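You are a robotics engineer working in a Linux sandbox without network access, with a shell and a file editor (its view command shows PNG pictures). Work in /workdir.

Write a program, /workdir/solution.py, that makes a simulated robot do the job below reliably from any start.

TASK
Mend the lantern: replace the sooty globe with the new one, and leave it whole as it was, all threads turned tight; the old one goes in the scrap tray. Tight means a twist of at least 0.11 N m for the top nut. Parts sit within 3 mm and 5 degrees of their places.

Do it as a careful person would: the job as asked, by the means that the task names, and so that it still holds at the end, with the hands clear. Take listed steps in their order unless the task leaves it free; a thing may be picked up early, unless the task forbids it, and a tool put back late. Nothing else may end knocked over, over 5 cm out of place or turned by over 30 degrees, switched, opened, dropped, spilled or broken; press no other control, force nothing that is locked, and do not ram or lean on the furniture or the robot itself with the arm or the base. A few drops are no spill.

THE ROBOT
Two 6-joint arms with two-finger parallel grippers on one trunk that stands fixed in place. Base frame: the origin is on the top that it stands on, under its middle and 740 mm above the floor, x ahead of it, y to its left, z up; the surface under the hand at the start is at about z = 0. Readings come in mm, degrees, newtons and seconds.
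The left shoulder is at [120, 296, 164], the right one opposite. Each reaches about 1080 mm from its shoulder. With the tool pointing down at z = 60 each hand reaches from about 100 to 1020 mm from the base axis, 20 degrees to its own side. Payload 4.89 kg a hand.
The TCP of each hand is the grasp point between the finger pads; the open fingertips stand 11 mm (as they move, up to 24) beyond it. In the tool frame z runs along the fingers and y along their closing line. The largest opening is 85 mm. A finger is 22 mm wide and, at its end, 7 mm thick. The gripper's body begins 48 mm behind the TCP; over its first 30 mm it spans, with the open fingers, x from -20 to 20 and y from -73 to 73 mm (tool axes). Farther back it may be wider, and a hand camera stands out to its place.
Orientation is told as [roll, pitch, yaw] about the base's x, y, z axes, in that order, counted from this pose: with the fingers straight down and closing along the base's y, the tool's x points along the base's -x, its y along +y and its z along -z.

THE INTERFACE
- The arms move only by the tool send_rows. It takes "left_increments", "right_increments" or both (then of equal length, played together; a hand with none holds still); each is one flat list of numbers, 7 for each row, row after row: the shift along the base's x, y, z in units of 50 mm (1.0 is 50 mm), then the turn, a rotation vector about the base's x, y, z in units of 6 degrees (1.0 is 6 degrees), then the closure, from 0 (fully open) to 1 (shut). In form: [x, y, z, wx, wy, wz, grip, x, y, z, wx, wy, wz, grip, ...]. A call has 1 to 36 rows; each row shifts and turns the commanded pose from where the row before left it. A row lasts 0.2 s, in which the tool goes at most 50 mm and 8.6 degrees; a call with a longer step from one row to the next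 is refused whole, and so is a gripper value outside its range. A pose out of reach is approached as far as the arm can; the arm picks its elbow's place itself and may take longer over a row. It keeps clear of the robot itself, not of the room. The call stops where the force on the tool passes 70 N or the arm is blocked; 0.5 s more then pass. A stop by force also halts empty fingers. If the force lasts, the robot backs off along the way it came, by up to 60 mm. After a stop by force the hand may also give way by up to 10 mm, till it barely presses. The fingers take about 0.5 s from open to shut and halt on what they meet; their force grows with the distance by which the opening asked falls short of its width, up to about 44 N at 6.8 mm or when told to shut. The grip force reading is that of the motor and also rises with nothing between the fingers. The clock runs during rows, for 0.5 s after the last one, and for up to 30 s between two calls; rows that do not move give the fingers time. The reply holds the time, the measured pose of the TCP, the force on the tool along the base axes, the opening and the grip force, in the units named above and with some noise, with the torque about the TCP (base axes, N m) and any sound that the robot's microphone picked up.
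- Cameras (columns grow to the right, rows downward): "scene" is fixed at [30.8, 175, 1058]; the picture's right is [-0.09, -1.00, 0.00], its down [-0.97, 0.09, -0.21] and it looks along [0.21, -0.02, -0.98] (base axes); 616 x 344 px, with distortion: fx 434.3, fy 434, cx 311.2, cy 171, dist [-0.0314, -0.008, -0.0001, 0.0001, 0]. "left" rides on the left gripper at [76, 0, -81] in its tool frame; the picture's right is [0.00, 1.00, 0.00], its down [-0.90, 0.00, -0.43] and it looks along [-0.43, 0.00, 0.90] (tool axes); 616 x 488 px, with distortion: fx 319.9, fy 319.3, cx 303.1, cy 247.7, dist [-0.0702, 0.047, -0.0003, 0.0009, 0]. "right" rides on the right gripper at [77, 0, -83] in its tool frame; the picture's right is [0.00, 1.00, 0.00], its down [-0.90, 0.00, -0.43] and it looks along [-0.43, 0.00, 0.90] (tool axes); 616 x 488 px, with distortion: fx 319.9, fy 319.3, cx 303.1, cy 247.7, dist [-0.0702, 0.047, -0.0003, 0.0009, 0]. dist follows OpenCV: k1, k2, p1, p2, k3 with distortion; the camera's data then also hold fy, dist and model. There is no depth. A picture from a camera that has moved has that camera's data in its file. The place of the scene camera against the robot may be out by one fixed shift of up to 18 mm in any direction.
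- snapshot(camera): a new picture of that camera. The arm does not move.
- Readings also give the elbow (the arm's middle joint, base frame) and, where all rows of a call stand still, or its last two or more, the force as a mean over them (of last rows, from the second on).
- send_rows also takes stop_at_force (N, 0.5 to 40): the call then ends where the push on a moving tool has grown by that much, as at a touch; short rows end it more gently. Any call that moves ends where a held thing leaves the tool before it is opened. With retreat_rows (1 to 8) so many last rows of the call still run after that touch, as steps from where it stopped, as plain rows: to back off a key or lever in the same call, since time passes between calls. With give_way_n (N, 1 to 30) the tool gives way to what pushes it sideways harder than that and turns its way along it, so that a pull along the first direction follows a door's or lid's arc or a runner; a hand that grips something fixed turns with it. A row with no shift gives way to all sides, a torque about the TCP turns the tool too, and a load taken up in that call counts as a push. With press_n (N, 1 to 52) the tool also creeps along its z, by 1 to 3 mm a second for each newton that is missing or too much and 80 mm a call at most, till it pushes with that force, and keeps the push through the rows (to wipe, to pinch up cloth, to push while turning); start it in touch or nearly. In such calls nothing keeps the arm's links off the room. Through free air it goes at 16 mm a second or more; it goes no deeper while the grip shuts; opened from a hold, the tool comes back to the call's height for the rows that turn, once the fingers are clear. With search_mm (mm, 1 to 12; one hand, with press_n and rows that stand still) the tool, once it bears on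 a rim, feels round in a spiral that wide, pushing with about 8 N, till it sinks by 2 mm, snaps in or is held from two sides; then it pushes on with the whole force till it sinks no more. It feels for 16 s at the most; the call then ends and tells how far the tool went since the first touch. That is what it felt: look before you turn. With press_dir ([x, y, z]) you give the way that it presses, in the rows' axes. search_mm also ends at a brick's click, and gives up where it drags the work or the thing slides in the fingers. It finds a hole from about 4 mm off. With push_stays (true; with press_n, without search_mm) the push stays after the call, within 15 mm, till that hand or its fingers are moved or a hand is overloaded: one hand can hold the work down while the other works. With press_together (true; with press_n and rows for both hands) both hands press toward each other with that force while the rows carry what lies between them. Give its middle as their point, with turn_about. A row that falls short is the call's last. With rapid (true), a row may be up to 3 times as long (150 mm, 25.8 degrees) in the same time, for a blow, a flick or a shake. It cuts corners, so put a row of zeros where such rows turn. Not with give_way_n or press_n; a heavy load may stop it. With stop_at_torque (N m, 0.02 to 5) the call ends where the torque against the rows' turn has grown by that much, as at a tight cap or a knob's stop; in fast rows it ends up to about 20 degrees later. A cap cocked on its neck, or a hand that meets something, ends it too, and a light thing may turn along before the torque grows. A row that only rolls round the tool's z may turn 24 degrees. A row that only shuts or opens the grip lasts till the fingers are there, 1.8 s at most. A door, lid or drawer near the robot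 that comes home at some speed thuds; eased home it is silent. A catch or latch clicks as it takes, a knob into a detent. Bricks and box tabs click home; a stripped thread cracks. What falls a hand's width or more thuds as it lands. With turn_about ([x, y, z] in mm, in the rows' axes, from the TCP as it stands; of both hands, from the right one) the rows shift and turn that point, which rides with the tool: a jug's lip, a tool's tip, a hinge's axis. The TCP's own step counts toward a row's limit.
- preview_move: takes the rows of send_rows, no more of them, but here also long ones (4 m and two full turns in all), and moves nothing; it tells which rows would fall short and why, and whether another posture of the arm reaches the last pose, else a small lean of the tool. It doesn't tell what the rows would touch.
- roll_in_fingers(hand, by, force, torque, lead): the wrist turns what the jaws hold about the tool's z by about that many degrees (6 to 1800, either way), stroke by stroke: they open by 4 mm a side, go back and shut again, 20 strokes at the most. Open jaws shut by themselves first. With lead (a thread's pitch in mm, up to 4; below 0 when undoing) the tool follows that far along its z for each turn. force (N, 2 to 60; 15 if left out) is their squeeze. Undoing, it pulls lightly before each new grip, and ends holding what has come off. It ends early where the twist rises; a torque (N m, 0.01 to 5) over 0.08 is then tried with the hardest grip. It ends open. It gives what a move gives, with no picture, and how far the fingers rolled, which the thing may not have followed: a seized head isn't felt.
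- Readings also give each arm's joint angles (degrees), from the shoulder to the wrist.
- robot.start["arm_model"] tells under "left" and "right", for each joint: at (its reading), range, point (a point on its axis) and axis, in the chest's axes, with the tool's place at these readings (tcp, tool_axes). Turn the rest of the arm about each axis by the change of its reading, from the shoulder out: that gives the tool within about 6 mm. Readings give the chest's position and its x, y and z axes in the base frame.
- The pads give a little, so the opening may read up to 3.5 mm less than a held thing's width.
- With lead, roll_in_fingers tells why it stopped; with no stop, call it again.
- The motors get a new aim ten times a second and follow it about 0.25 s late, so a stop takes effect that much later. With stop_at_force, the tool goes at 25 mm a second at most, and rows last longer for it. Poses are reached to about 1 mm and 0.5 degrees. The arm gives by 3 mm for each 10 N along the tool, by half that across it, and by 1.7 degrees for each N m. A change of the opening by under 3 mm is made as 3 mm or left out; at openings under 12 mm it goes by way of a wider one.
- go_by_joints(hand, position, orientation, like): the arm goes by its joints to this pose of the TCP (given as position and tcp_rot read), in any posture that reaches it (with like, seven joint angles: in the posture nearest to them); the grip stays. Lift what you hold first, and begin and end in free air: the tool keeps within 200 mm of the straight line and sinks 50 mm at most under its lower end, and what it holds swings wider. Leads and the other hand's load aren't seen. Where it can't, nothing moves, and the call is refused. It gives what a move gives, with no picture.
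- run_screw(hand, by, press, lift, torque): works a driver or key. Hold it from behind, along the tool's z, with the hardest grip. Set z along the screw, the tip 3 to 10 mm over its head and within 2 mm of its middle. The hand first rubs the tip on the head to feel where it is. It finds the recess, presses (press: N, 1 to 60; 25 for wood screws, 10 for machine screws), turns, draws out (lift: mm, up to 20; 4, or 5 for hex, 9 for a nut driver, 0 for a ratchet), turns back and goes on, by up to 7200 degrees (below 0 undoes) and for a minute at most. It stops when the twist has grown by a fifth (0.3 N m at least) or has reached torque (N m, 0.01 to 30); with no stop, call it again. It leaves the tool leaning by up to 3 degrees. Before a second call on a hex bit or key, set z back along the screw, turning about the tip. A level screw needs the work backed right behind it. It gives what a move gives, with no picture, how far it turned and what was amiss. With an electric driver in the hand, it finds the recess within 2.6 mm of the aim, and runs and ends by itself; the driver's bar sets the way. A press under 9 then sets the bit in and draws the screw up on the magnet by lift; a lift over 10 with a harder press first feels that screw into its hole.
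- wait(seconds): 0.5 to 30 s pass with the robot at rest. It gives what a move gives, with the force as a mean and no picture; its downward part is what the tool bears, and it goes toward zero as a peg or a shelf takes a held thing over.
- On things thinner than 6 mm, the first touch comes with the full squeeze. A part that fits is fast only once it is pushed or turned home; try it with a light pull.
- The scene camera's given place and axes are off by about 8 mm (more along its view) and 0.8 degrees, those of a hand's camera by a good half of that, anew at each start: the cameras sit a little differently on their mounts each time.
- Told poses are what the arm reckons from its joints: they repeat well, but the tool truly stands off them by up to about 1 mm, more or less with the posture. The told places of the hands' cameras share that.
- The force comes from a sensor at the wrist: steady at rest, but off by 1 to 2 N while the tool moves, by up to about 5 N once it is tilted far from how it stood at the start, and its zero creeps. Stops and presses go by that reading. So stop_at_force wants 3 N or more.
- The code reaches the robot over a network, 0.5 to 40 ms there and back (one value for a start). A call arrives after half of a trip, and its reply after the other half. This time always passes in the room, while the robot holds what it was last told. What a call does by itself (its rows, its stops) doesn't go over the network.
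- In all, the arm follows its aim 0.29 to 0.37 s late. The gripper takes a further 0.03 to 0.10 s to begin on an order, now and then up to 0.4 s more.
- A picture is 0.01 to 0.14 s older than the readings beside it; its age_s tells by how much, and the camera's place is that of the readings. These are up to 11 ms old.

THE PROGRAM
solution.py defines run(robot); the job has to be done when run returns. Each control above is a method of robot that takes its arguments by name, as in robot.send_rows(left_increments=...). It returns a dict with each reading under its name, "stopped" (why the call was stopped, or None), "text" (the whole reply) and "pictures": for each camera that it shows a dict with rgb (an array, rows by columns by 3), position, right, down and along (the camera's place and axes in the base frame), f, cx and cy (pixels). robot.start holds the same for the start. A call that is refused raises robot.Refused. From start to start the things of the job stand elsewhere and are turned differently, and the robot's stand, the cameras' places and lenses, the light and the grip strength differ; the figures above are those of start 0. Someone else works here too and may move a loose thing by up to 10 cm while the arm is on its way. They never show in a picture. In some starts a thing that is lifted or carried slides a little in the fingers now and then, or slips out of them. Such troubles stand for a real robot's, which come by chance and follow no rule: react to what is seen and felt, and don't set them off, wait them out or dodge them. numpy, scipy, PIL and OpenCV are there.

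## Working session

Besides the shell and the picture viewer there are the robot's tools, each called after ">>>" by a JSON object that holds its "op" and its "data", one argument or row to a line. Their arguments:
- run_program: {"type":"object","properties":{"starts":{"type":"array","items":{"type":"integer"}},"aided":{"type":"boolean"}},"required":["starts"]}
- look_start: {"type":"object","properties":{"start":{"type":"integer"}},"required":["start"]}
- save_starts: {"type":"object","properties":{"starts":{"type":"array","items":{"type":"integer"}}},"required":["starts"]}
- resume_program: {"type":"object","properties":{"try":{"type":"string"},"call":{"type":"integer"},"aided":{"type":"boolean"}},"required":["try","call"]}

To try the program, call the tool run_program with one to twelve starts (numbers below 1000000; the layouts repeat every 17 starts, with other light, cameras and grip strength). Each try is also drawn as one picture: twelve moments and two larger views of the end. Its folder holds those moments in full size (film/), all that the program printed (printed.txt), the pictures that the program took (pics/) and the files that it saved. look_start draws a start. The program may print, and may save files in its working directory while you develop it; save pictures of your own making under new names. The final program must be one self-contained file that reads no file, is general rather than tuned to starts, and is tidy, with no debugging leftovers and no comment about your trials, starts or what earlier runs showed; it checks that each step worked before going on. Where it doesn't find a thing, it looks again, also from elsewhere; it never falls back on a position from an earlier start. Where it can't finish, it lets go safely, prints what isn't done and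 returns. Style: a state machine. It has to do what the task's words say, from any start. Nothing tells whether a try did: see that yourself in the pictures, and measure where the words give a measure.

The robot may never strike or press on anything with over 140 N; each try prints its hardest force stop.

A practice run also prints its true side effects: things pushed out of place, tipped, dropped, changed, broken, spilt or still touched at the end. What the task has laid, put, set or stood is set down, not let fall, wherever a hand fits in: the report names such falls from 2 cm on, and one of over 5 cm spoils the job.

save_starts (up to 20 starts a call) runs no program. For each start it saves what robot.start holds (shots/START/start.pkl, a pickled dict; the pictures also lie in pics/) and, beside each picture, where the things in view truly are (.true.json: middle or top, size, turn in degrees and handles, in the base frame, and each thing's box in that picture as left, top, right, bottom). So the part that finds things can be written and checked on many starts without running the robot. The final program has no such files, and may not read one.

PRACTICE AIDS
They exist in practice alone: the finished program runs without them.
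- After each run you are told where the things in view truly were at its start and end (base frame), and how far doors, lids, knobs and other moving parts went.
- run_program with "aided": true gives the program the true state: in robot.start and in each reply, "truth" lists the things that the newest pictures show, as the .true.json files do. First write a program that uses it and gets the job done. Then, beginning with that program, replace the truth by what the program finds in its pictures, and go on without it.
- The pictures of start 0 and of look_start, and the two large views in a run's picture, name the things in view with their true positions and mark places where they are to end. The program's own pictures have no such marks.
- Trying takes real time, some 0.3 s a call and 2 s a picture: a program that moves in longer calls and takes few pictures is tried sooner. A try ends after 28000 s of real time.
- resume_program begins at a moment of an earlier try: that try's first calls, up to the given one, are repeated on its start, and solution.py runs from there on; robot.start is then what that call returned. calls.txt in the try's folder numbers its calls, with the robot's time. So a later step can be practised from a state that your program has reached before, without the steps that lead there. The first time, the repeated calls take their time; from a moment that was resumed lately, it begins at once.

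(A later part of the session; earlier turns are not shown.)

```bash
cd /workdir && cat src/50_arm.py src/60_bench.py
```

```text
# ---------------------------------------------------------------------------------------------
# The arms

ROW_SHIFT, ROW_TURN, MOST_ROWS = 50.0, 6.0, 36
OPEN = 85.0
SQUEEZE, FIRM = 5.5, 9.0   # by how much the opening asked falls short of a part's width
TOUCH = 3.5
CRUISE = 320.0             # height of the TCP at which the empty hand passes over everything
PALM = [                   # balls (x, y, z, radius) round the hand, its camera and its plug box
    (0, 0, -72, 24), (0, 0, -115, 40), (0, 0, -160, 42), (0, 0, -200, 45), (0, 0, -242, 55),
    (81, 0, -97, 28), (50, 0, -125, 25), (-47, 0, -93, 17), (-47, 0, -113, 17)]


@dataclass
class Pose:
    """A pose of the TCP: its yaw runs on past half a turn, and its lean is a level rotation vector."""
    position: np.ndarray
    yaw: float
    lean: np.ndarray = field(default_factory=lambda: np.zeros(3))

    @classmethod
    def of(cls, position, axes, near):
        """The pose with these tool axes whose yaw is nearest to the given one."""
        lean = swing(-UP, axes[:, 2])
        yaw = turn_vector(turn(-lean) @ axes @ TOOL_DOWN)[2]
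        return cls(position, near + (yaw - near + 180) % 360 - 180, lean)

    def axes(self):
        return turn(self.lean) @ turn(self.yaw * UP) @ TOOL_DOWN

    def at(self, z):
        return Pose(at_height(self.position, z), self.yaw, self.lean)

    def moved(self, shift=0.0, yaw=0.0):
        return Pose(self.position + shift, self.yaw + yaw, self.lean)

    def backed(self, distance):
        return self.moved(-distance * self.axes()[:, 2])

    def toward(self, other, share):
        return Pose(*(a + share * (b - a) for a, b in
                      ((self.position, other.position), (self.yaw, other.yaw), (self.lean, other.lean))))

    def angle_to(self, other):
        return abs(other.yaw - self.yaw) + length(other.lean - self.lean)

    def distance_to(self, other):
        return length(other.position - self.position)

    def near(self, other, miss):
        return self.distance_to(other) <= miss and self.angle_to(other) <= miss


@dataclass(eq=False)
class Hold:
    """A way to grip a turned part."""
    radius: float          # where on the part the pads touch
    height: float
    way: float             # the angle from its axis to the side that the hand comes from
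    back: float            # how far the TCP stays behind the pads' touch
    width: float           # the opening with the part in it
    pinch: bool = False    # the fingers close in a plane through its axis instead of across it
    anyhow: bool = False   # they take it as if it stood upright, and let it turn between them

    def opening(self):
        return OPEN if self.way == 0 else min(self.width + 32, OPEN)

    def frames(self, body):
        """Each position and axes of the tool that hold the body in this way."""
        if self.anyhow:
            body = Body(body.stack, body.middle() - self.height * UP)
        axis = body.axes[:, 2]
        upward, outward, _ = heading(self.way)
        for spin in range(0, 360, 15):
            out, across = body.axes @ heading(spin), body.axes @ heading(spin + 90)
            z = -upward * axis - outward * out
            closing = np.cross(z, across) if self.pinch else across
            for y in (closing, -closing)[:2 if self.way % 180 else 1]:
                yield (body.foot + self.radius * out + self.height * axis - self.back * z,
                       np.column_stack([np.cross(y, z), y, z]))


class Arm:
    """One arm: `aim` is the pose last asked of it, `pose` the one it reports."""

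    def __init__(self, robot, side, headroom):
        self.robot, self.side, self.headroom = robot, side, headroom
        self.base = at_height(robot.start["arm_model"][side]["point"][0], 0)
        self.outward = np.sign(self.base[1])
        self.home = Pose(np.array([370.0, 440.0 * self.outward, 400.0]), 0.0)
        self.mount, self.calibrated = np.zeros(6), False
        self.asked_gap = OPEN
        self.hold = None
        self.load = None   # what it carries, as a Body in tool axes
        self.aim = self.home
        self._read(robot.start)
        self.aim = self.pose

    def _read(self, reply):
        def reading(name):
            return np.array(reply[f"{self.side}_{name}"], float)

        rotation = Rotation.from_euler("xyz", reading("tcp_rot"), degrees=True).as_matrix()
        self.pose = Pose.of(reading("position"), rotation @ TOOL_DOWN, self.aim.yaw)
        self.force, self.twist = reading("force"), float(reading("ft_torque")[2])
        self.gap, self.squeeze = float(reading("finger_gap")), float(reading("finger_force"))

    def look(self):
        picture = self.robot.snapshot(camera=self.side)["pictures"][self.side]
        return View(picture, self.mount, (self.pose.position, self.pose.axes(), self.gap))

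    # What it holds

    def has_hold(self):
        return self.squeeze > 5 and abs(self.gap - self.hold.width) < 4

    def carried(self, pose=None):
        """The load as a body in the base frame."""
        pose = pose or self.pose
        axes = pose.axes()
        return Body(self.load.stack, pose.position + axes @ self.load.foot, axes @ self.load.axes)

    def carry(self, body):
        axes = self.pose.axes()
        self.load = Body(body.stack, (body.foot - self.pose.position) @ axes, axes.T @ body.axes)

    def pose_for(self, spot, yaw, most_lean=90.0):
        """The pose that stands the load on the spot, as nearly upright as that much lean allows."""
        level = Pose(spot, yaw)
        axis = self.carried(level).axes[:, 2]
        lean = swing(axis if axis[2] > -0.9 else level.axes()[:, 0], UP)
        pose = Pose(spot, yaw, unit(lean) * min(length(lean), most_lean))
        body = self.carried(pose)
        return pose.moved(spot - (body.foot if body.tilt() < 1 else body.spot()))

    # Its own shape

    def bearing(self, place):
        """The way that the arm points when its wrist hangs over this place."""
        x, y, _ = place - self.base
        sidestep = np.arcsin(min(134 / np.hypot(x, y), 1.0))
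        return float(np.degrees(np.arctan2(y, x) + self.outward * sidestep))

    def roll(self, pose):
        """About how far the last joint is turned in this pose."""
        return pose.yaw - self.bearing(pose.position)

    def balls(self, pose, gap=OPEN):
        """Balls (x, y, z, radius) that cover the hand, the wrist and the end of the forearm."""
        tip, axes = fingertip(gap), pose.axes()
        finger = [(11, gap / 2 + 3, tip, 0), (-11, gap / 2 + 3, tip, 0), (0, gap / 2 + 2, tip - 10, 8),
                  (0, gap / 2 + 10, tip - 38, 18), (0, gap / 7 + 40, -60, 23)]
        hand = np.array([(x, side * y, z, radius) for x, y, z, radius in finger for side in (-1, 1)] + PALM)
        hand[:, :3] = pose.position + hand[:, :3] @ axes.T
        centre = pose.position - 242 * axes[:, 2]
        ahead, beside = heading(self.bearing(centre)), heading(self.bearing(centre) + 90)
        joint = centre - 100 * unit(np.cross(axes[:, 2], beside))
        wrist = [(*joint + across * self.outward * beside + back * (0.5 * UP - 0.87 * ahead), radius)
                 for across, back, radius in ((0, 0, 55), (70, 0, 55), (140, 0, 60), (130, 90, 50), (130, 180, 50))]
        return np.vstack([hand, wrist])

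    # Moving

    def _rows(self, path):
        rows = []
        for a, b in zip([self.aim] + path, path):
            rows += [*(b.position - a.position) / ROW_SHIFT, *turn_vector(b.axes() @ a.axes().T) / ROW_TURN,
                     np.clip(1 - self.asked_gap / OPEN, 0, 1)]
        return {f"{self.side}_increments": [float(number) for number in rows]}

    def _divide(self, poses, step, angle):
        path = []
        for a, b in zip([self.aim] + poses, poses):
            count = int(max(a.distance_to(b) / step, a.angle_to(b) / angle)) + 1
            path += [a.toward(b, (i + 1) / count) for i in range(count)]
        return path

    def _route(self, pose):
        """Round the arm's base to the pose: high over everything, but with a load no higher than need be."""
        start, end = self.aim.at(0), pose.at(0)
        ways = np.array([start.position, end.position])[:, :2] - self.base[:2]
        reaches, angles = np.hypot(*ways.T), np.degrees(np.arctan2(ways[:, 1], ways[:, 0]))
        span = start.distance_to(end) + 1.5 * start.angle_to(end)
        shares = np.linspace(0, 1, int(span / 24 if self.load else abs(angles[1] - angles[0]) / 20) + 2)
        places = [self.base + np.interp(s, (0, 1), reaches) * heading(np.interp(s, (0, 1), angles)) for s in shares]
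        track = [replace(start.toward(end, share), position=place) for share, place in zip(shares, places)]
        if self.load:
            needs = np.array([self.headroom(self.balls(p, self.gap), self.carried(p)) for p in track])
            needs = np.minimum(needs, CRUISE + self.load.foot[2])
            needs[[0, -1]] = np.maximum(needs[[0, -1]], [self.aim.position[2], pose.position[2]])
            heights = (needs - 3 * span * np.abs(shares[:, None] - shares)).max(axis=1)
        else:
            heights = np.interp(shares, (0, 1), np.maximum([self.aim.position[2], pose.position[2]], CRUISE))
        return [p.at(z) for p, z in zip(track, heights)] + [pose]

    def can_reach(self, *poses):
        """Whether the arm gets to the first pose by its route, on to the others and up again."""
        route, back = self._route(poses[0]), poses[-1].backed(55)
        way_out = [back, back.at(CRUISE)] if back.position[2] < CRUISE else []
        path = self._divide([*route[:-2:len(route) // 12 + 1], *route[-2:], *poses[1:], *way_out], 500, 45)
        try:
            return "short" not in self.robot.preview_move(**self._rows(path))["text"]
        except self.robot.Refused:
            return False

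    def move(self, *poses, step=40.0, angle=8.0, **guards):
        """Go through the poses by step mm or angle degrees a row; tell whether it was stopped."""
        path = self._divide(list(poses), step, angle)
        path.append(path[-1])
        stopped = False
        while path and not stopped:
            part, path = path[:MOST_ROWS], path[MOST_ROWS:]
            reply = self.robot.send_rows(**self._rows(part), **guards)
            stopped = bool(reply["stopped"])
            self.aim = part[-1]
            self._read(reply)
        if stopped or "press_n" in guards:
            self.aim = Pose(at_height(self.aim.position, self.pose.position[2]), self.pose.yaw, self.aim.lean)
        if not self.aim.near(self.pose, 2.0):
            self.aim = self.pose
        if self.load and not self.has_hold():
            raise Trouble(f"the part has slipped out of the {self.side} hand")
        return stopped

    def go(self, *poses, **pace):
        """Move through free air, and make sure of arriving."""
        for way in (poses, poses[-1:]):
            if self.move(*way, **pace):
                raise Trouble(f"the {self.side} hand was stopped on its way")
            if self.pose.near(poses[-1], 2.0):
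                return
            if not self.pose.near(poses[-1], 15.0):
                break
        raise Trouble(f"the {self.side} hand falls short")

    def settle(self, pose):
        """Make a short move, and take up what is left of the miss."""
        self.move(pose)
        for _ in range(2):
            if self.pose.distance_to(pose) > 0.7:
                self.aim = Pose(self.pose.position, self.aim.yaw, self.aim.lean)
                self.move(pose)

    def rise(self):
        """Take the empty hand straight up, or toward its base if the other arm is in the way."""
        if self.aim.position[2] < CRUISE - 2:
            top = Pose(at_height(self.aim.position, CRUISE), self.aim.yaw)
            self.move(self.aim.at(CRUISE), top)
            if not self.pose.near(top, 15.0):
                self.go(top.moved(80 * unit(self.base - top.at(0).position)))

    def travel(self, pose):
        if not self.aim.near(pose, 0.5):
            if not self.load:
                self.rise()
            self.go(*self._route(pose), step=30.0 if self.load else 45.0)

    def feel(self, pose, step, force=TOUCH):
        """Go slowly to the pose; tell whether something was met first."""
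        return self.move(pose, step=step, stop_at_force=force)

    def grip(self, gap):
        if gap != self.asked_gap:
            self.asked_gap = gap
            self.move(self.aim)

    def let_go(self):
        self.load = None
        self.grip(self.hold.opening() if self.hold else OPEN)


# ---------------------------------------------------------------------------------------------
# What stands where

class Where(Enum):
    TABLE = auto()     # loose, anywhere
    LANTERN = auto()   # in its place on the lantern
    ROD = auto()       # round the lantern's rod, but not put there properly
    TRAY = auto()
    HAND = auto()
    LOST = auto()


@dataclass(eq=False)
class Thing:
    name: str
    shape: Shape
    where: Where
    seat: float = 0.0       # height of its foot on the lantern
    holds: list = ()        # the first is the usual one, from its top
    fallen: Shape = None
    rests: tuple = ()       # the tilts at which it can come to rest after a fall
    place: np.ndarray = None
    axes: np.ndarray = None   # None while it stands upright

    def grip(self):
        """The height of the TCP over its foot in the usual hold."""
        return self.holds[0].height + self.holds[0].back

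    def shape_at(self, axes):
        return self.shape if axes is None or axes[2, 2] > 0.7 else self.fallen


NUT_HOLDS = [Hold(0, 11, 0, 16, 25), *(Hold(0, 14, way, 14, 25) for way in (90, 65, 115)),
             Hold(0, 8, 180, 18, 25), *(Hold(0, 12, way, 19, 25) for way in (25, 155, 45, 135)),
             Hold(0, 10, 90, 16, 20, pinch=True), *(Hold(0, 10, way, 16, 23, anyhow=True) for way in (0, 25, 40))]
HOOD_HOLDS = [Hold(0, 24, 0, 15.5, 41), Hold(0, 29, 25, 14, 41), Hold(44, 4.8, 126, 17, 2, pinch=True)]
GLOBE_HOLDS = [Hold(0, 52, 0, 16, 57), *(Hold(0, 40, way, 2, 57) for way in (90, 65, 115)),
               *(Hold(0, 50, way, 8, 57) for way in (25, 45)), Hold(0, 58, 90, 2, 57), Hold(0, 12, 90, 2, 57),
               Hold(25, 35, 90, 8, 70, pinch=True)]

ROD_TOP = TANK.height
TALLEST = 270.0
MAST = np.array(           # upright columns (x, y, radius, top) that cover the camera mast
    [(0, 0, 50, 45), (-15, 0, 28, 900), (57, 17, 10, 132), (57, -17, 10, 132)]
    + [(x, 0, 27, 132) for x in range(-85, 41, 25)], float)


class Bench:
    """The robot's knowledge of the table."""

    def __init__(self):
        self.tank = Thing("lantern", TANK, Where.TABLE)
        self.old = Thing("sooty globe", SOOTY_GLOBE, Where.LANTERN, 84, GLOBE_HOLDS, FALLEN_SOOTY_GLOBE, (90,))
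        self.new = Thing("new globe", GLOBE, Where.TABLE, 84, GLOBE_HOLDS, FALLEN_GLOBE, (90,))
        self.hood = Thing("hood", HOOD, Where.LANTERN, 145, HOOD_HOLDS, FALLEN_HOOD, (135, 180))
        self.nut = Thing("top nut", NUT, Where.LANTERN, 184, NUT_HOLDS, FALLEN_NUT, (90, 180))
        self.parts = [self.old, self.new, self.hood, self.nut]
        self.tray, self.tray_turn = None, 0
        self.chart = Chart(WORK_AREA, 5.0)
        self.bare = None
        self.strangers = np.zeros((0, 4))

    def that_are(self, *wheres):
        return [thing for thing in [self.tank] + self.parts if thing.where in wheres]

    def standing(self):
        return [thing for thing in self.that_are(Where.TABLE, Where.ROD, Where.TRAY) if thing.place is not None]

    def stack(self, thing):
        riders = self.that_are(Where.LANTERN) if thing is self.tank else []
        return [(thing.shape_at(thing.axes), 0)] + [(part.shape, part.seat) for part in riders]

    def body(self, thing):
        if thing.where is Where.LANTERN:
            return Body([(thing.shape, 0)], self.tank.place + thing.seat * UP)
        return Body(self.stack(thing), thing.place, np.eye(3) if thing.axes is None else thing.axes)

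    def bearer(self, part):
        """The thing whose place tells where the part is."""
        return self.tank if part.where is Where.LANTERN else part

    def together(self, thing):
        """The thing and what it is threaded on."""
        return [thing, self.tank] if thing.where in (Where.LANTERN, Where.ROD) else [thing]

    def alone(self, thing, view):
        """The view, blind to the other things."""
        return view.without([self.body(other) for other in self.standing() if other not in self.together(thing)])

    def in_tray(self, place, margin):
        offset = (place - self.tray) @ turn(self.tray_turn * UP)
        return bool((np.abs(offset[:2]) < TRAY_SIZE[:2] / 2 - margin).all())

    # The order of work

    def undone(self):
        """The parts that are not yet in their places, in the order in which they go there."""
        return [part for part in self.parts if part.where is not (Where.TRAY if part is self.old else Where.LANTERN)]

    def next_part(self):
        """The part that is due, or else the topmost one in its way."""
        due, threaded = self.undone()[0], self.that_are(Where.LANTERN, Where.ROD)
        if due is self.old and due not in threaded:
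            return due
        return ([due] + [part for part in self.parts[self.parts.index(due):] if part in threaded])[-1]

    def goal(self, part):
        """Where the TCP has to take the part; None for a part that is only to be put aside."""
        if part is self.old:
            return at_height(self.tray, TRAY_FLOOR + part.grip())
        return at_height(self.tank.place, part.seat + part.grip()) if self.undone()[0] is part else None

    # Finding things

    def follow(self, thing, view, least):
        """Find the thing near its last place; tell how far it is from there, or None."""
        view, known = self.alone(thing, view), self.body(thing)
        body = fit(known, [view])
        if body.support < SURE and thing.axes is None and thing.where is not Where.ROD:
            found = candidates(view, body.stack, area_round(thing.place, 200), thing.place[2])
            bodies = [body] + [fit(replace(known, foot=place), [view]) for place, _ in found]
            body = max(bodies, key=lambda b: b.support)
        if body.support < least:
            return None
        thing.place = body.foot
        return apart(body.foot, known.foot)

    def sight(self, thing, view):
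        shift = self.follow(thing, view, LIKELY)
        if shift is None:
            if thing is not self.tank:
                thing.where = Where.LOST
            raise Trouble(f"the {thing.name} is not as it was")
        return shift

    def glance(self, view, but):
        """Keep up with any other loose part that has been moved."""
        for part in self.parts:
            if part.where is Where.TABLE and part is not but:
                self.follow(part, view, 0.75)

    def sight_tray(self, view):
        place, score, angle = find_tray(view, area_round(self.tray, 260))
        note("tray", place, score, angle)
        if score < 0.6:
            raise Trouble("the tray is not where it was")
        shift, self.tray, self.tray_turn = apart(place, self.tray), place, angle
        return shift

    def search(self, thing, views):
        """Find the thing standing anywhere on the table; tell whether that worked."""
        doubt, stack, sightings = np.array([30.0, 30.0, 6.0, 0.0, 0.0]), self.stack(thing), []
        for view in views:
            view = self.alone(thing, view)
            bodies = [fit(Body(stack, place), [view], doubt, (9, 6, 4, 3, 2, 2))
                      for place, _ in candidates(view, stack, WORK_AREA)]
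            best = max(bodies, key=lambda body: body.support, default=None)
            if best and best.support > LIKELY:
                sightings.append((at_height(best.foot, 0), best.support))
        for place, weight in gather(sightings)[:1]:
            if weight > SURE:
                thing.place = place
                return True
        return False

    def search_tray(self, views):
        sightings = [found for found in (find_tray(view, WORK_AREA) for view in views) if found[1] > 0.8]
        for place, weight in gather([found[:2] for found in sightings])[:1]:
            if weight > 0.85:
                self.tray, self.tray_turn = place, min(sightings, key=lambda found: apart(found[0], place))[2]
                return True
        return False

    def glimpses(self, part, views, area):
        """Places on the table that show the colours and the outline of a lost part, the likeliest first."""
        sightings = []
        for view in views:
            view = self.alone(part, view)
            marks = [found for shape in (part.shape, part.fallen) for found in candidates(view, [(shape, 0)], area)]
            for place, _ in gather(marks):
                for body in try_guesses(list(self.guesses(part, place)), view)[:1]:
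                    sightings.append((body.spot(), body.support ** 3))
        note("glimpses", [(place[:2].round(), round(weight, 2)) for place, weight in gather(sightings)[:5]])
        return [place for place, weight in gather(sightings)
                if weight > 0.1 and self.bare[self.chart.distances(place) < 110].any()]

    def guesses(self, part, place):
        """The ways in which a part may have come to rest at this place."""
        on_rod, floor = part.where is Where.ROD, TRAY_FLOOR if self.in_tray(place, 0) else 0
        for tilt in (0, *((20,) if on_rod else part.rests)):
            for azimuth in range(0, 360, 60 if on_rod else 30) if tilt % 180 else [0]:
                axes = turn(azimuth * UP) @ turn([0, tilt, 0])
                body = Body([(part.shape_at(axes), 0)], np.zeros(3), axes)
                for level in (part.seat, part.seat + 8, min(part.seat + 30, ROD_TOP)) if on_rod else [floor]:
                    yield replace(body, foot=at_height(place, level) - body.spot())

    def map_table(self, views):
        """Note where the top is bare; whatever else stands ahead of the robot counts as tall."""
        self.bare = bare_wood(views, self.chart)
        strange = ~self.bare & (self.chart.places[..., 0] > 170) & (self.chart.distances(self.tray) > 115)
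        for thing in self.standing():
            strange &= self.chart.distances(thing.place) > thing.shape.radius + 30
        strange = cv2.morphologyEx(strange.astype(np.uint8), cv2.MORPH_OPEN, np.ones((5, 5), np.uint8))
        rim = self.chart.places[cv2.morphologyEx(strange, cv2.MORPH_GRADIENT, np.ones((2, 2), np.uint8)) > 0][::2]
        self.strangers = np.column_stack([rim[:, :2], np.full((len(rim), 2), (5.0, TALLEST))])

    # Room to work in

    def columns(self, but=()):
        """Upright columns (x, y, radius, top) that cover all but these things."""
        columns = [MAST, self.strangers] + [self.body(t).slices()[:, :4] for t in self.standing() if t not in but]
        if self.tank.place is not None and self.tank not in but:
            columns.append([*self.tank.place[:2], *VALVE])
        if self.tray is not None:
            rim = np.array([(a, b, 0) for a in np.linspace(-1, 1, 13) for b in (-1, 1)])
            rim = self.tray + np.vstack([rim, rim[:, [1, 0, 2]]]) * TRAY_SIZE / 2 @ turn(-self.tray_turn * UP)
            columns.append(np.column_stack([rim[:, :2], np.full((len(rim), 2), (7.0, TRAY_SIZE[2]))]))
        return np.vstack(columns)

    def clearance(self, balls, but=()):
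        columns = self.columns(but)
        level = np.linalg.norm(balls[:, None, :2] - columns[:, :2], axis=-1) - columns[:, 2]
        above = balls[:, 2:3] - columns[:, 3]
        gaps = np.where(above > 0, np.hypot(np.maximum(level, 0), above), level)
        return float((gaps - balls[:, 3:]).min())

    def headroom(self, balls, load):
        """How far a hand and its load have to be raised to pass well clear of the table and all on it."""
        columns, slices = self.columns(), load.slices()
        places = np.vstack([balls[:, :2], slices[:, :2]])
        radii = np.append(balls[:, 3], slices[:, 2])
        bottoms = np.append(balls[:, 2] - balls[:, 3], slices[:, 4])
        level = np.linalg.norm(places[:, None] - columns[:, :2], axis=-1) - columns[:, 2] - radii[:, None]
        return float((np.where(level < 25, columns[:, 3], 15).max(axis=1) + 12 - bottoms).max())

    def free_spots(self, part, users, arms):
        """Bare places with room round them, in the users' reach and crowded by no arm; the best first."""
        chart = self.chart
        room = cv2.distanceTransform(np.pad(self.bare, 1).astype(np.uint8), cv2.DIST_L2, 5)[1:-1, 1:-1] * chart.cell
        for x, y, radius, top in self.columns():
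            if top != TALLEST:
                room = np.minimum(room, chart.distances((x, y)) - radius - 0.1 * min(top, 300))
        score = np.minimum(room, 110) - 0.1 * chart.distances(self.tank.place) + 200
        score[room < part.shape.radius + 25] = 0
        for arm in arms:
            reach = chart.distances(arm.base)
            score[(reach < 330) | (reach > (640 if arm in users else np.inf))] = 0
        return [place for place, _ in chart.peaks(score, 12, 0.0, 60)]
```

```bash
cd /workdir && sed -n 1,340p src/70_job.py
```

```text
# ---------------------------------------------------------------------------------------------
# The job

class State(Enum):
    SURVEY = auto()
    SEEK = auto()
    PLAN = auto()
    UNSCREW = auto()
    TAKE = auto()
    PARK = auto()
    SCRAP = auto()
    SEAT = auto()
    THREAD = auto()
    RUN_DOWN = auto()
    TIGHTEN = auto()
    INSPECT = auto()
    RECOVER = auto()
    GIVE_UP = auto()
    DONE = auto()


SURVEYS = [  # rounds of looks: (arm, x, y, backward lean of the tool)
    [(1, 330, -300, 30), (0, 330, 140, 30), (0, 400, 380, 20), (1, 400, -60, 20)],
    [(1, 330, -200, 0), (0, 300, 220, 0), (0, 330, 470, 30), (1, 330, 20, 30)]]
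HOVER = 245.0     # height of the TCP at which the open hand clears the lantern
PITCH = 1.0
TURNS = 6.0       # about so many take the nut from the hood to the rod's end
TIGHT = 0.2
MOST_TROUBLES, MOST_STEPS = 14, 200
NUDGES = [reach * heading(angle + 30 * reach) for reach in (1.3, 2.6) for angle in range(0, 360, 60)]


class Job:
    """The state machine.  Each state's method does one step, checks it and names the next state."""

    def __init__(self, robot):
        self.robot = robot
        self.bench = Bench()
        self.arms = [Arm(robot, side, self.bench.headroom) for side in ("left", "right")]
        self.arm, self.part = self.arms[0], None
        self.turns_up = 0.0   # how far the nut is undone
        self.tight = False
        self.unsure = False   # something has gone wrong since the last survey
        self.troubles = 0

    def run(self):
        state = State.SURVEY
        for _ in range(MOST_STEPS):
            try:
                state = getattr(self, state.name.lower())()
            except (Trouble, self.robot.Refused) as trouble:
                print(f"{state.name.lower()}: {trouble}")
                self.troubles += 1
                state = State.RECOVER if self.troubles <= MOST_TROUBLES else State.GIVE_UP
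            if state is State.DONE:
                return
        self.give_up()

    # States

    def survey(self):
        """Look over the whole table and find everything that stands on it."""
        bench, views, first = self.bench, [], self.bench.bare is None
        for looks in SURVEYS:
            views += self.look_round(looks)
            missing = [thing for thing in bench.that_are(Where.TABLE)
                       if thing.axes is not None or not bench.search(thing, views)]
            tray_found = bench.search_tray(views)
            if bench.tank not in missing and (not first or tray_found and not missing):
                for part in missing:
                    part.where = Where.LOST
                if not bench.that_are(Where.LOST):
                    bench.map_table(views)
                self.unsure = False
                return State.PLAN
        raise Trouble("not found: " + (", ".join(thing.name for thing in missing) or "scrap tray"))

    def seek(self):
        """Find a part that has gone astray, on the rod or on the table, and how it has come to rest."""
        bench = self.bench
        part = self.part = bench.that_are(Where.LOST)[0]
        last = part.place
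        if apart(last, bench.tank.place) < 80 and self.find_at(part, bench.tank.place, Where.ROD):
            return State.PLAN
        if apart(last, bench.tank.place) >= 80 and self.find_at(part, last, Where.TABLE):
            return State.PLAN
        views, tried = [], []
        for looks in SURVEYS:
            views += self.look_round(looks)
            for place in bench.glimpses(part, views, WORK_AREA)[:3]:
                if all(apart(place, other) > 40 for other in tried):
                    tried.append(place)
                    if self.find_at(part, place, Where.TABLE):
                        return State.PLAN
        if self.find_at(part, bench.tank.place, Where.ROD):
            return State.PLAN
        part.place = last
        raise Trouble(f"the {part.name} is nowhere to be seen")

    def plan(self):
        """Choose what to do next."""
        bench, arm = self.bench, self.arm
        if arm.load:
            goal = bench.goal(self.part)
            if self.unsure or goal is None or arm.hold is not self.part.holds[0] or not self.stance(arm, goal):
                return State.PARK
            return {bench.old: State.SCRAP, bench.nut: State.THREAD}.get(self.part, State.SEAT)
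        if self.unsure:
            return State.SURVEY
        if bench.that_are(Where.LOST):
            return State.SEEK
        if not bench.undone():
            return State.INSPECT if self.tight else State.RUN_DOWN
        self.part = bench.next_part()
        return State.UNSCREW if self.part is bench.nut and self.part.where is Where.LANTERN else State.TAKE

    def unscrew(self):
        """Break the nut loose and turn it, stroke by stroke, until it lifts off."""
        arm, low, high = self.reach_for_nut(undoing=True)
        self.clasp(FIRM)
        self.tight, free = False, arm.twist
        arm.move(arm.aim, press_n=12)
        arm.move(arm.aim.moved(yaw=60), angle=4, press_n=12)
        if abs(arm.twist - free) > 0.12:
            raise Trouble("the nut does not come loose")
        self.turns_up += 60 / 360
        self.clasp(SQUEEZE)
        while self.turns_up < TURNS + 4:
            stopped = self.stroke(high, 12, 0.1)
            if (stopped or self.turns_up > TURNS - 0.5) and not self.holds_fast():
                self.turns_up = TURNS
                self.lift()
                return State.PLAN
            self.regrip(low)
        self.turns_up = TURNS
        raise Trouble("the nut does not come off")

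    def take(self):
        """Pick the part up from wherever it is."""
        bench, part = self.bench, self.part
        grasp = self.choose_grasp(part)
        if grasp is None and part is bench.old and bench.in_tray(bench.body(part).middle(), 20):
            part.where = Where.TRAY
            return State.PLAN
        if grasp is None:
            raise Trouble(f"no hand can get at the {part.name}")
        self.close_in(grasp)
        self.clasp(SQUEEZE if self.arm.hold.width > 6 else FIRM)
        self.lift()
        return State.PLAN

    def park(self):
        """Stand the part on a bare spot, leaning the hand over if the part is held askew."""
        arm, bench, goal = self.arm, self.bench, self.bench.goal(self.part)
        relay = goal is not None and arm.hold is self.part.holds[0] and not self.stance(arm, goal)
        spots = bench.free_spots(self.part, self.arms if relay else [arm], self.arms)
        for lean in (80, 75, 70, 60, 30, 0):
            for spot in spots:
                poses = [arm.pose_for(spot, arm.bearing(spot) + roll, lean) for roll in range(-150, 151, 30)]
                poses = [pose for pose in poses if self.over_ground(arm, pose, 0) > 1]
                if not poses:
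                    break
                pose = self.choose(arm, poses, least=15, prefer=arm.roll(arm.aim))
                if pose:
                    self.set_down(spot, pose.yaw, Where.TABLE, lean)
                    return State.PLAN
        raise Trouble(f"there is no room for the {self.part.name}")

    def scrap(self):
        """Stand the sooty globe in the middle of the tray."""
        arm, bench = self.arm, self.bench
        for _ in range(4):
            yaw = self.work_yaw(arm, bench.goal(self.part))
            arm.travel(arm.pose_for(at_height(bench.tray, TRAY_SIZE[2] + 15), yaw))
            if bench.sight_tray(self.look_past_load()) < 15:
                self.set_down(at_height(bench.tray, TRAY_FLOOR), yaw, Where.TRAY)
                return State.PLAN
        raise Trouble("the tray does not stay put")

    def seat(self):
        """Lower the new globe or the hood over the rod and onto its seat."""
        arm, part = self.arm, self.part
        self.line_up(self.work_yaw(arm, self.bench.goal(part), [self.bench.tank]))
        self.slide_down()
        self.release(Where.LANTERN)
        arm.go(arm.aim.at(HOVER))
        self.check_seated(part)
        return State.PLAN

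    def thread(self):
        """Start the nut on the rod."""
        arm, nut = self.arm, self.part
        low, high = self.sweep(arm, self.bench.goal(nut), [self.bench.tank])
        for nudge in (0.0, 1.5, -1.5):   # the fingers centre the nut only along their closing line
            self.line_up(high)
            arm.settle(arm.aim.moved(nudge * arm.aim.axes()[:, 0]))
            self.turns_up = TURNS
            if arm.feel(arm.aim.moved((nut.seat - arm.carried().foot[2]) * UP), 1.0):
                self.stroke(low, 12, 0.08)
                if self.holds_fast():
                    self.release(Where.LANTERN)
                    arm.go(arm.aim.at(HOVER))
                    return State.RUN_DOWN
            self.draw_clear()
        raise Trouble("the nut does not catch the thread")

    def run_down(self):
        """Turn the nut, stroke by stroke, until it meets the hood."""
        arm, low, high = self.reach_for_nut(undoing=False)
        self.clasp(SQUEEZE)
        jams = 0
        while self.turns_up > -4 and jams < 2:
            near_end = self.turns_up - (high - low) / 360 < 0.7
            stopped = self.stroke(low, 6 if near_end else 12, 0.08)
            if stopped and self.turns_up < 1.5:
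                self.turns_up = 0.0
                arm.let_go()
                arm.go(arm.aim.at(HOVER))
                return State.TIGHTEN
            jams = jams + 1 if stopped else 0
            self.regrip(high)
        print("run_down: the nut does not run as it should")
        self.troubles += 1
        self.turns_up = TURNS - 1
        arm.let_go()
        arm.go(arm.aim.at(HOVER))
        return State.UNSCREW

    def tighten(self):
        """Turn the nut on in small steps, bearing down on the lantern, till the twist is enough."""
        arm, low, _ = self.reach_for_nut(undoing=False)
        free = arm.twist
        self.clasp(FIRM)
        arm.move(arm.aim, press_n=12)
        while arm.aim.yaw > low and not self.tight:
            step = 3 if arm.twist - free > 0.06 else 8
            arm.move(arm.aim.moved(yaw=-step), angle=2, press_n=12)
            self.tight = arm.twist - free > TIGHT
        arm.let_go()
        arm.go(arm.aim.at(HOVER))
        if not self.tight:
            raise Trouble("the nut is not tight yet")
        return State.INSPECT

    def inspect(self):
        """See that the lantern is whole and the sooty globe in the tray, and take the hands away."""
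        bench = self.bench
        arm = self.arm_over(bench.tank.place, HOVER)
        self.overlook(bench.tank.place)
        arm.go(Pose(at_height(bench.tank.place, HOVER), arm.aim.yaw))
        for part in (bench.hood, bench.nut):
            self.check_seated(part)
        self.arm_over(bench.tray, CRUISE)
        view = self.overlook(bench.tray)
        bench.sight_tray(view)
        bench.sight(bench.old, view)
        if not bench.in_tray(bench.body(bench.old).middle(), 20):
            bench.old.where = Where.LOST
            raise Trouble("the sooty globe is not in the tray")
        for arm in self.arms:
            arm.travel(arm.home)
        print("The lantern is mended.")
        return State.DONE

    def recover(self):
        """Get the hand clear after a step that went wrong; it keeps what it still holds."""
        arm = self.arm
        self.unsure = True
        if arm.load and arm.has_hold():
            self.draw_clear()
            return State.PLAN
        if arm.load:
            self.lose(arm.carried().spot())
        arm.let_go()
        if length(arm.aim.lean) > 35:
            arm.move(arm.aim.backed(55))
        arm.rise()
        arm.grip(OPEN)
        return State.PLAN

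    def give_up(self):
        """Stand down whatever is held, take the hands away and say what is left to do."""
        steps = [self.recover] + ([self.park] if self.arm.load else [])
        for step in steps + [self.arm.let_go] + [lambda arm=arm: arm.travel(arm.home) for arm in self.arms]:
            try:
                step()
            except (Trouble, self.robot.Refused) as trouble:
                print(f"give_up: {trouble}")
        undone = [f"the {part.name} is not in its place" for part in self.bench.undone()]
        undone += [] if self.tight else ["the top nut is not known to be tight"]
        print("Not done: " + "; ".join(undone or ["the last check"]) + ".")
        return State.DONE

    # Planning

    def use(self, arm):
        """Clear the way for this arm."""
        for other in self.arms:
            if other is not arm:
                other.travel(other.home)
        self.arm = arm
        return arm

    def choose(self, arm, poses, but=(), least=-np.inf, prefer=0.0, gap=OPEN, costs=0.0):
        """Of the poses that the arm reaches, the one with most room round the hand; None if there is none."""
        rooms = np.array([min(self.bench.clearance(arm.balls(pose, gap), but), 40.0) for pose in poses])
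        costs = costs - rooms + [0.01 * abs(arm.roll(pose) - prefer) for pose in poses]
        tried = []
        for index in np.argsort(costs):
            if rooms[index] >= least and all(poses[index].angle_to(other) > 40 for other in tried):
                if arm.can_reach(poses[index]):
                    note("choose", poses[index].yaw, poses[index].lean, "room", rooms[index])
                    return poses[index]
                tried.append(poses[index])
        return None

    def stance(self, arm, place, but=()):
        """The best pose with the tool straight down and the TCP at this place; None if it is out of reach."""
        poses = [Pose(place, arm.bearing(place) + roll) for roll in range(-150, 151, 15)]
        return self.choose(arm, poses, but, prefer=arm.roll(arm.aim) if arm.load else 0.0)

    def work_yaw(self, arm, place, but=()):
        pose = self.stance(arm, place, but)
        if pose is None:
            raise Trouble(f"the {arm.side} hand cannot get there")
        return pose.yaw

    def arm_over(self, place, z):
        """Put to use an arm that gets to this height over the place."""
        for arm in self.arms:
            if self.stance(self.use(arm), at_height(place, z)):
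                return arm
        raise Trouble("no hand can get there")

    def sweep(self, arm, place, but):
        """The widest range of yaws through which the hand can roll at this place."""
        poses = {roll: Pose(place, arm.bearing(place) + roll) for roll in range(-150, 151, 30)}
        clear = {roll: self.bench.clearance(arm.balls(pose), but) > 5 for roll, pose in poses.items()}
        for width in (300, 240, 180, 120):
            for low in sorted(range(-150, 151 - width, 30), key=lambda low: abs(low + width / 2)):
```

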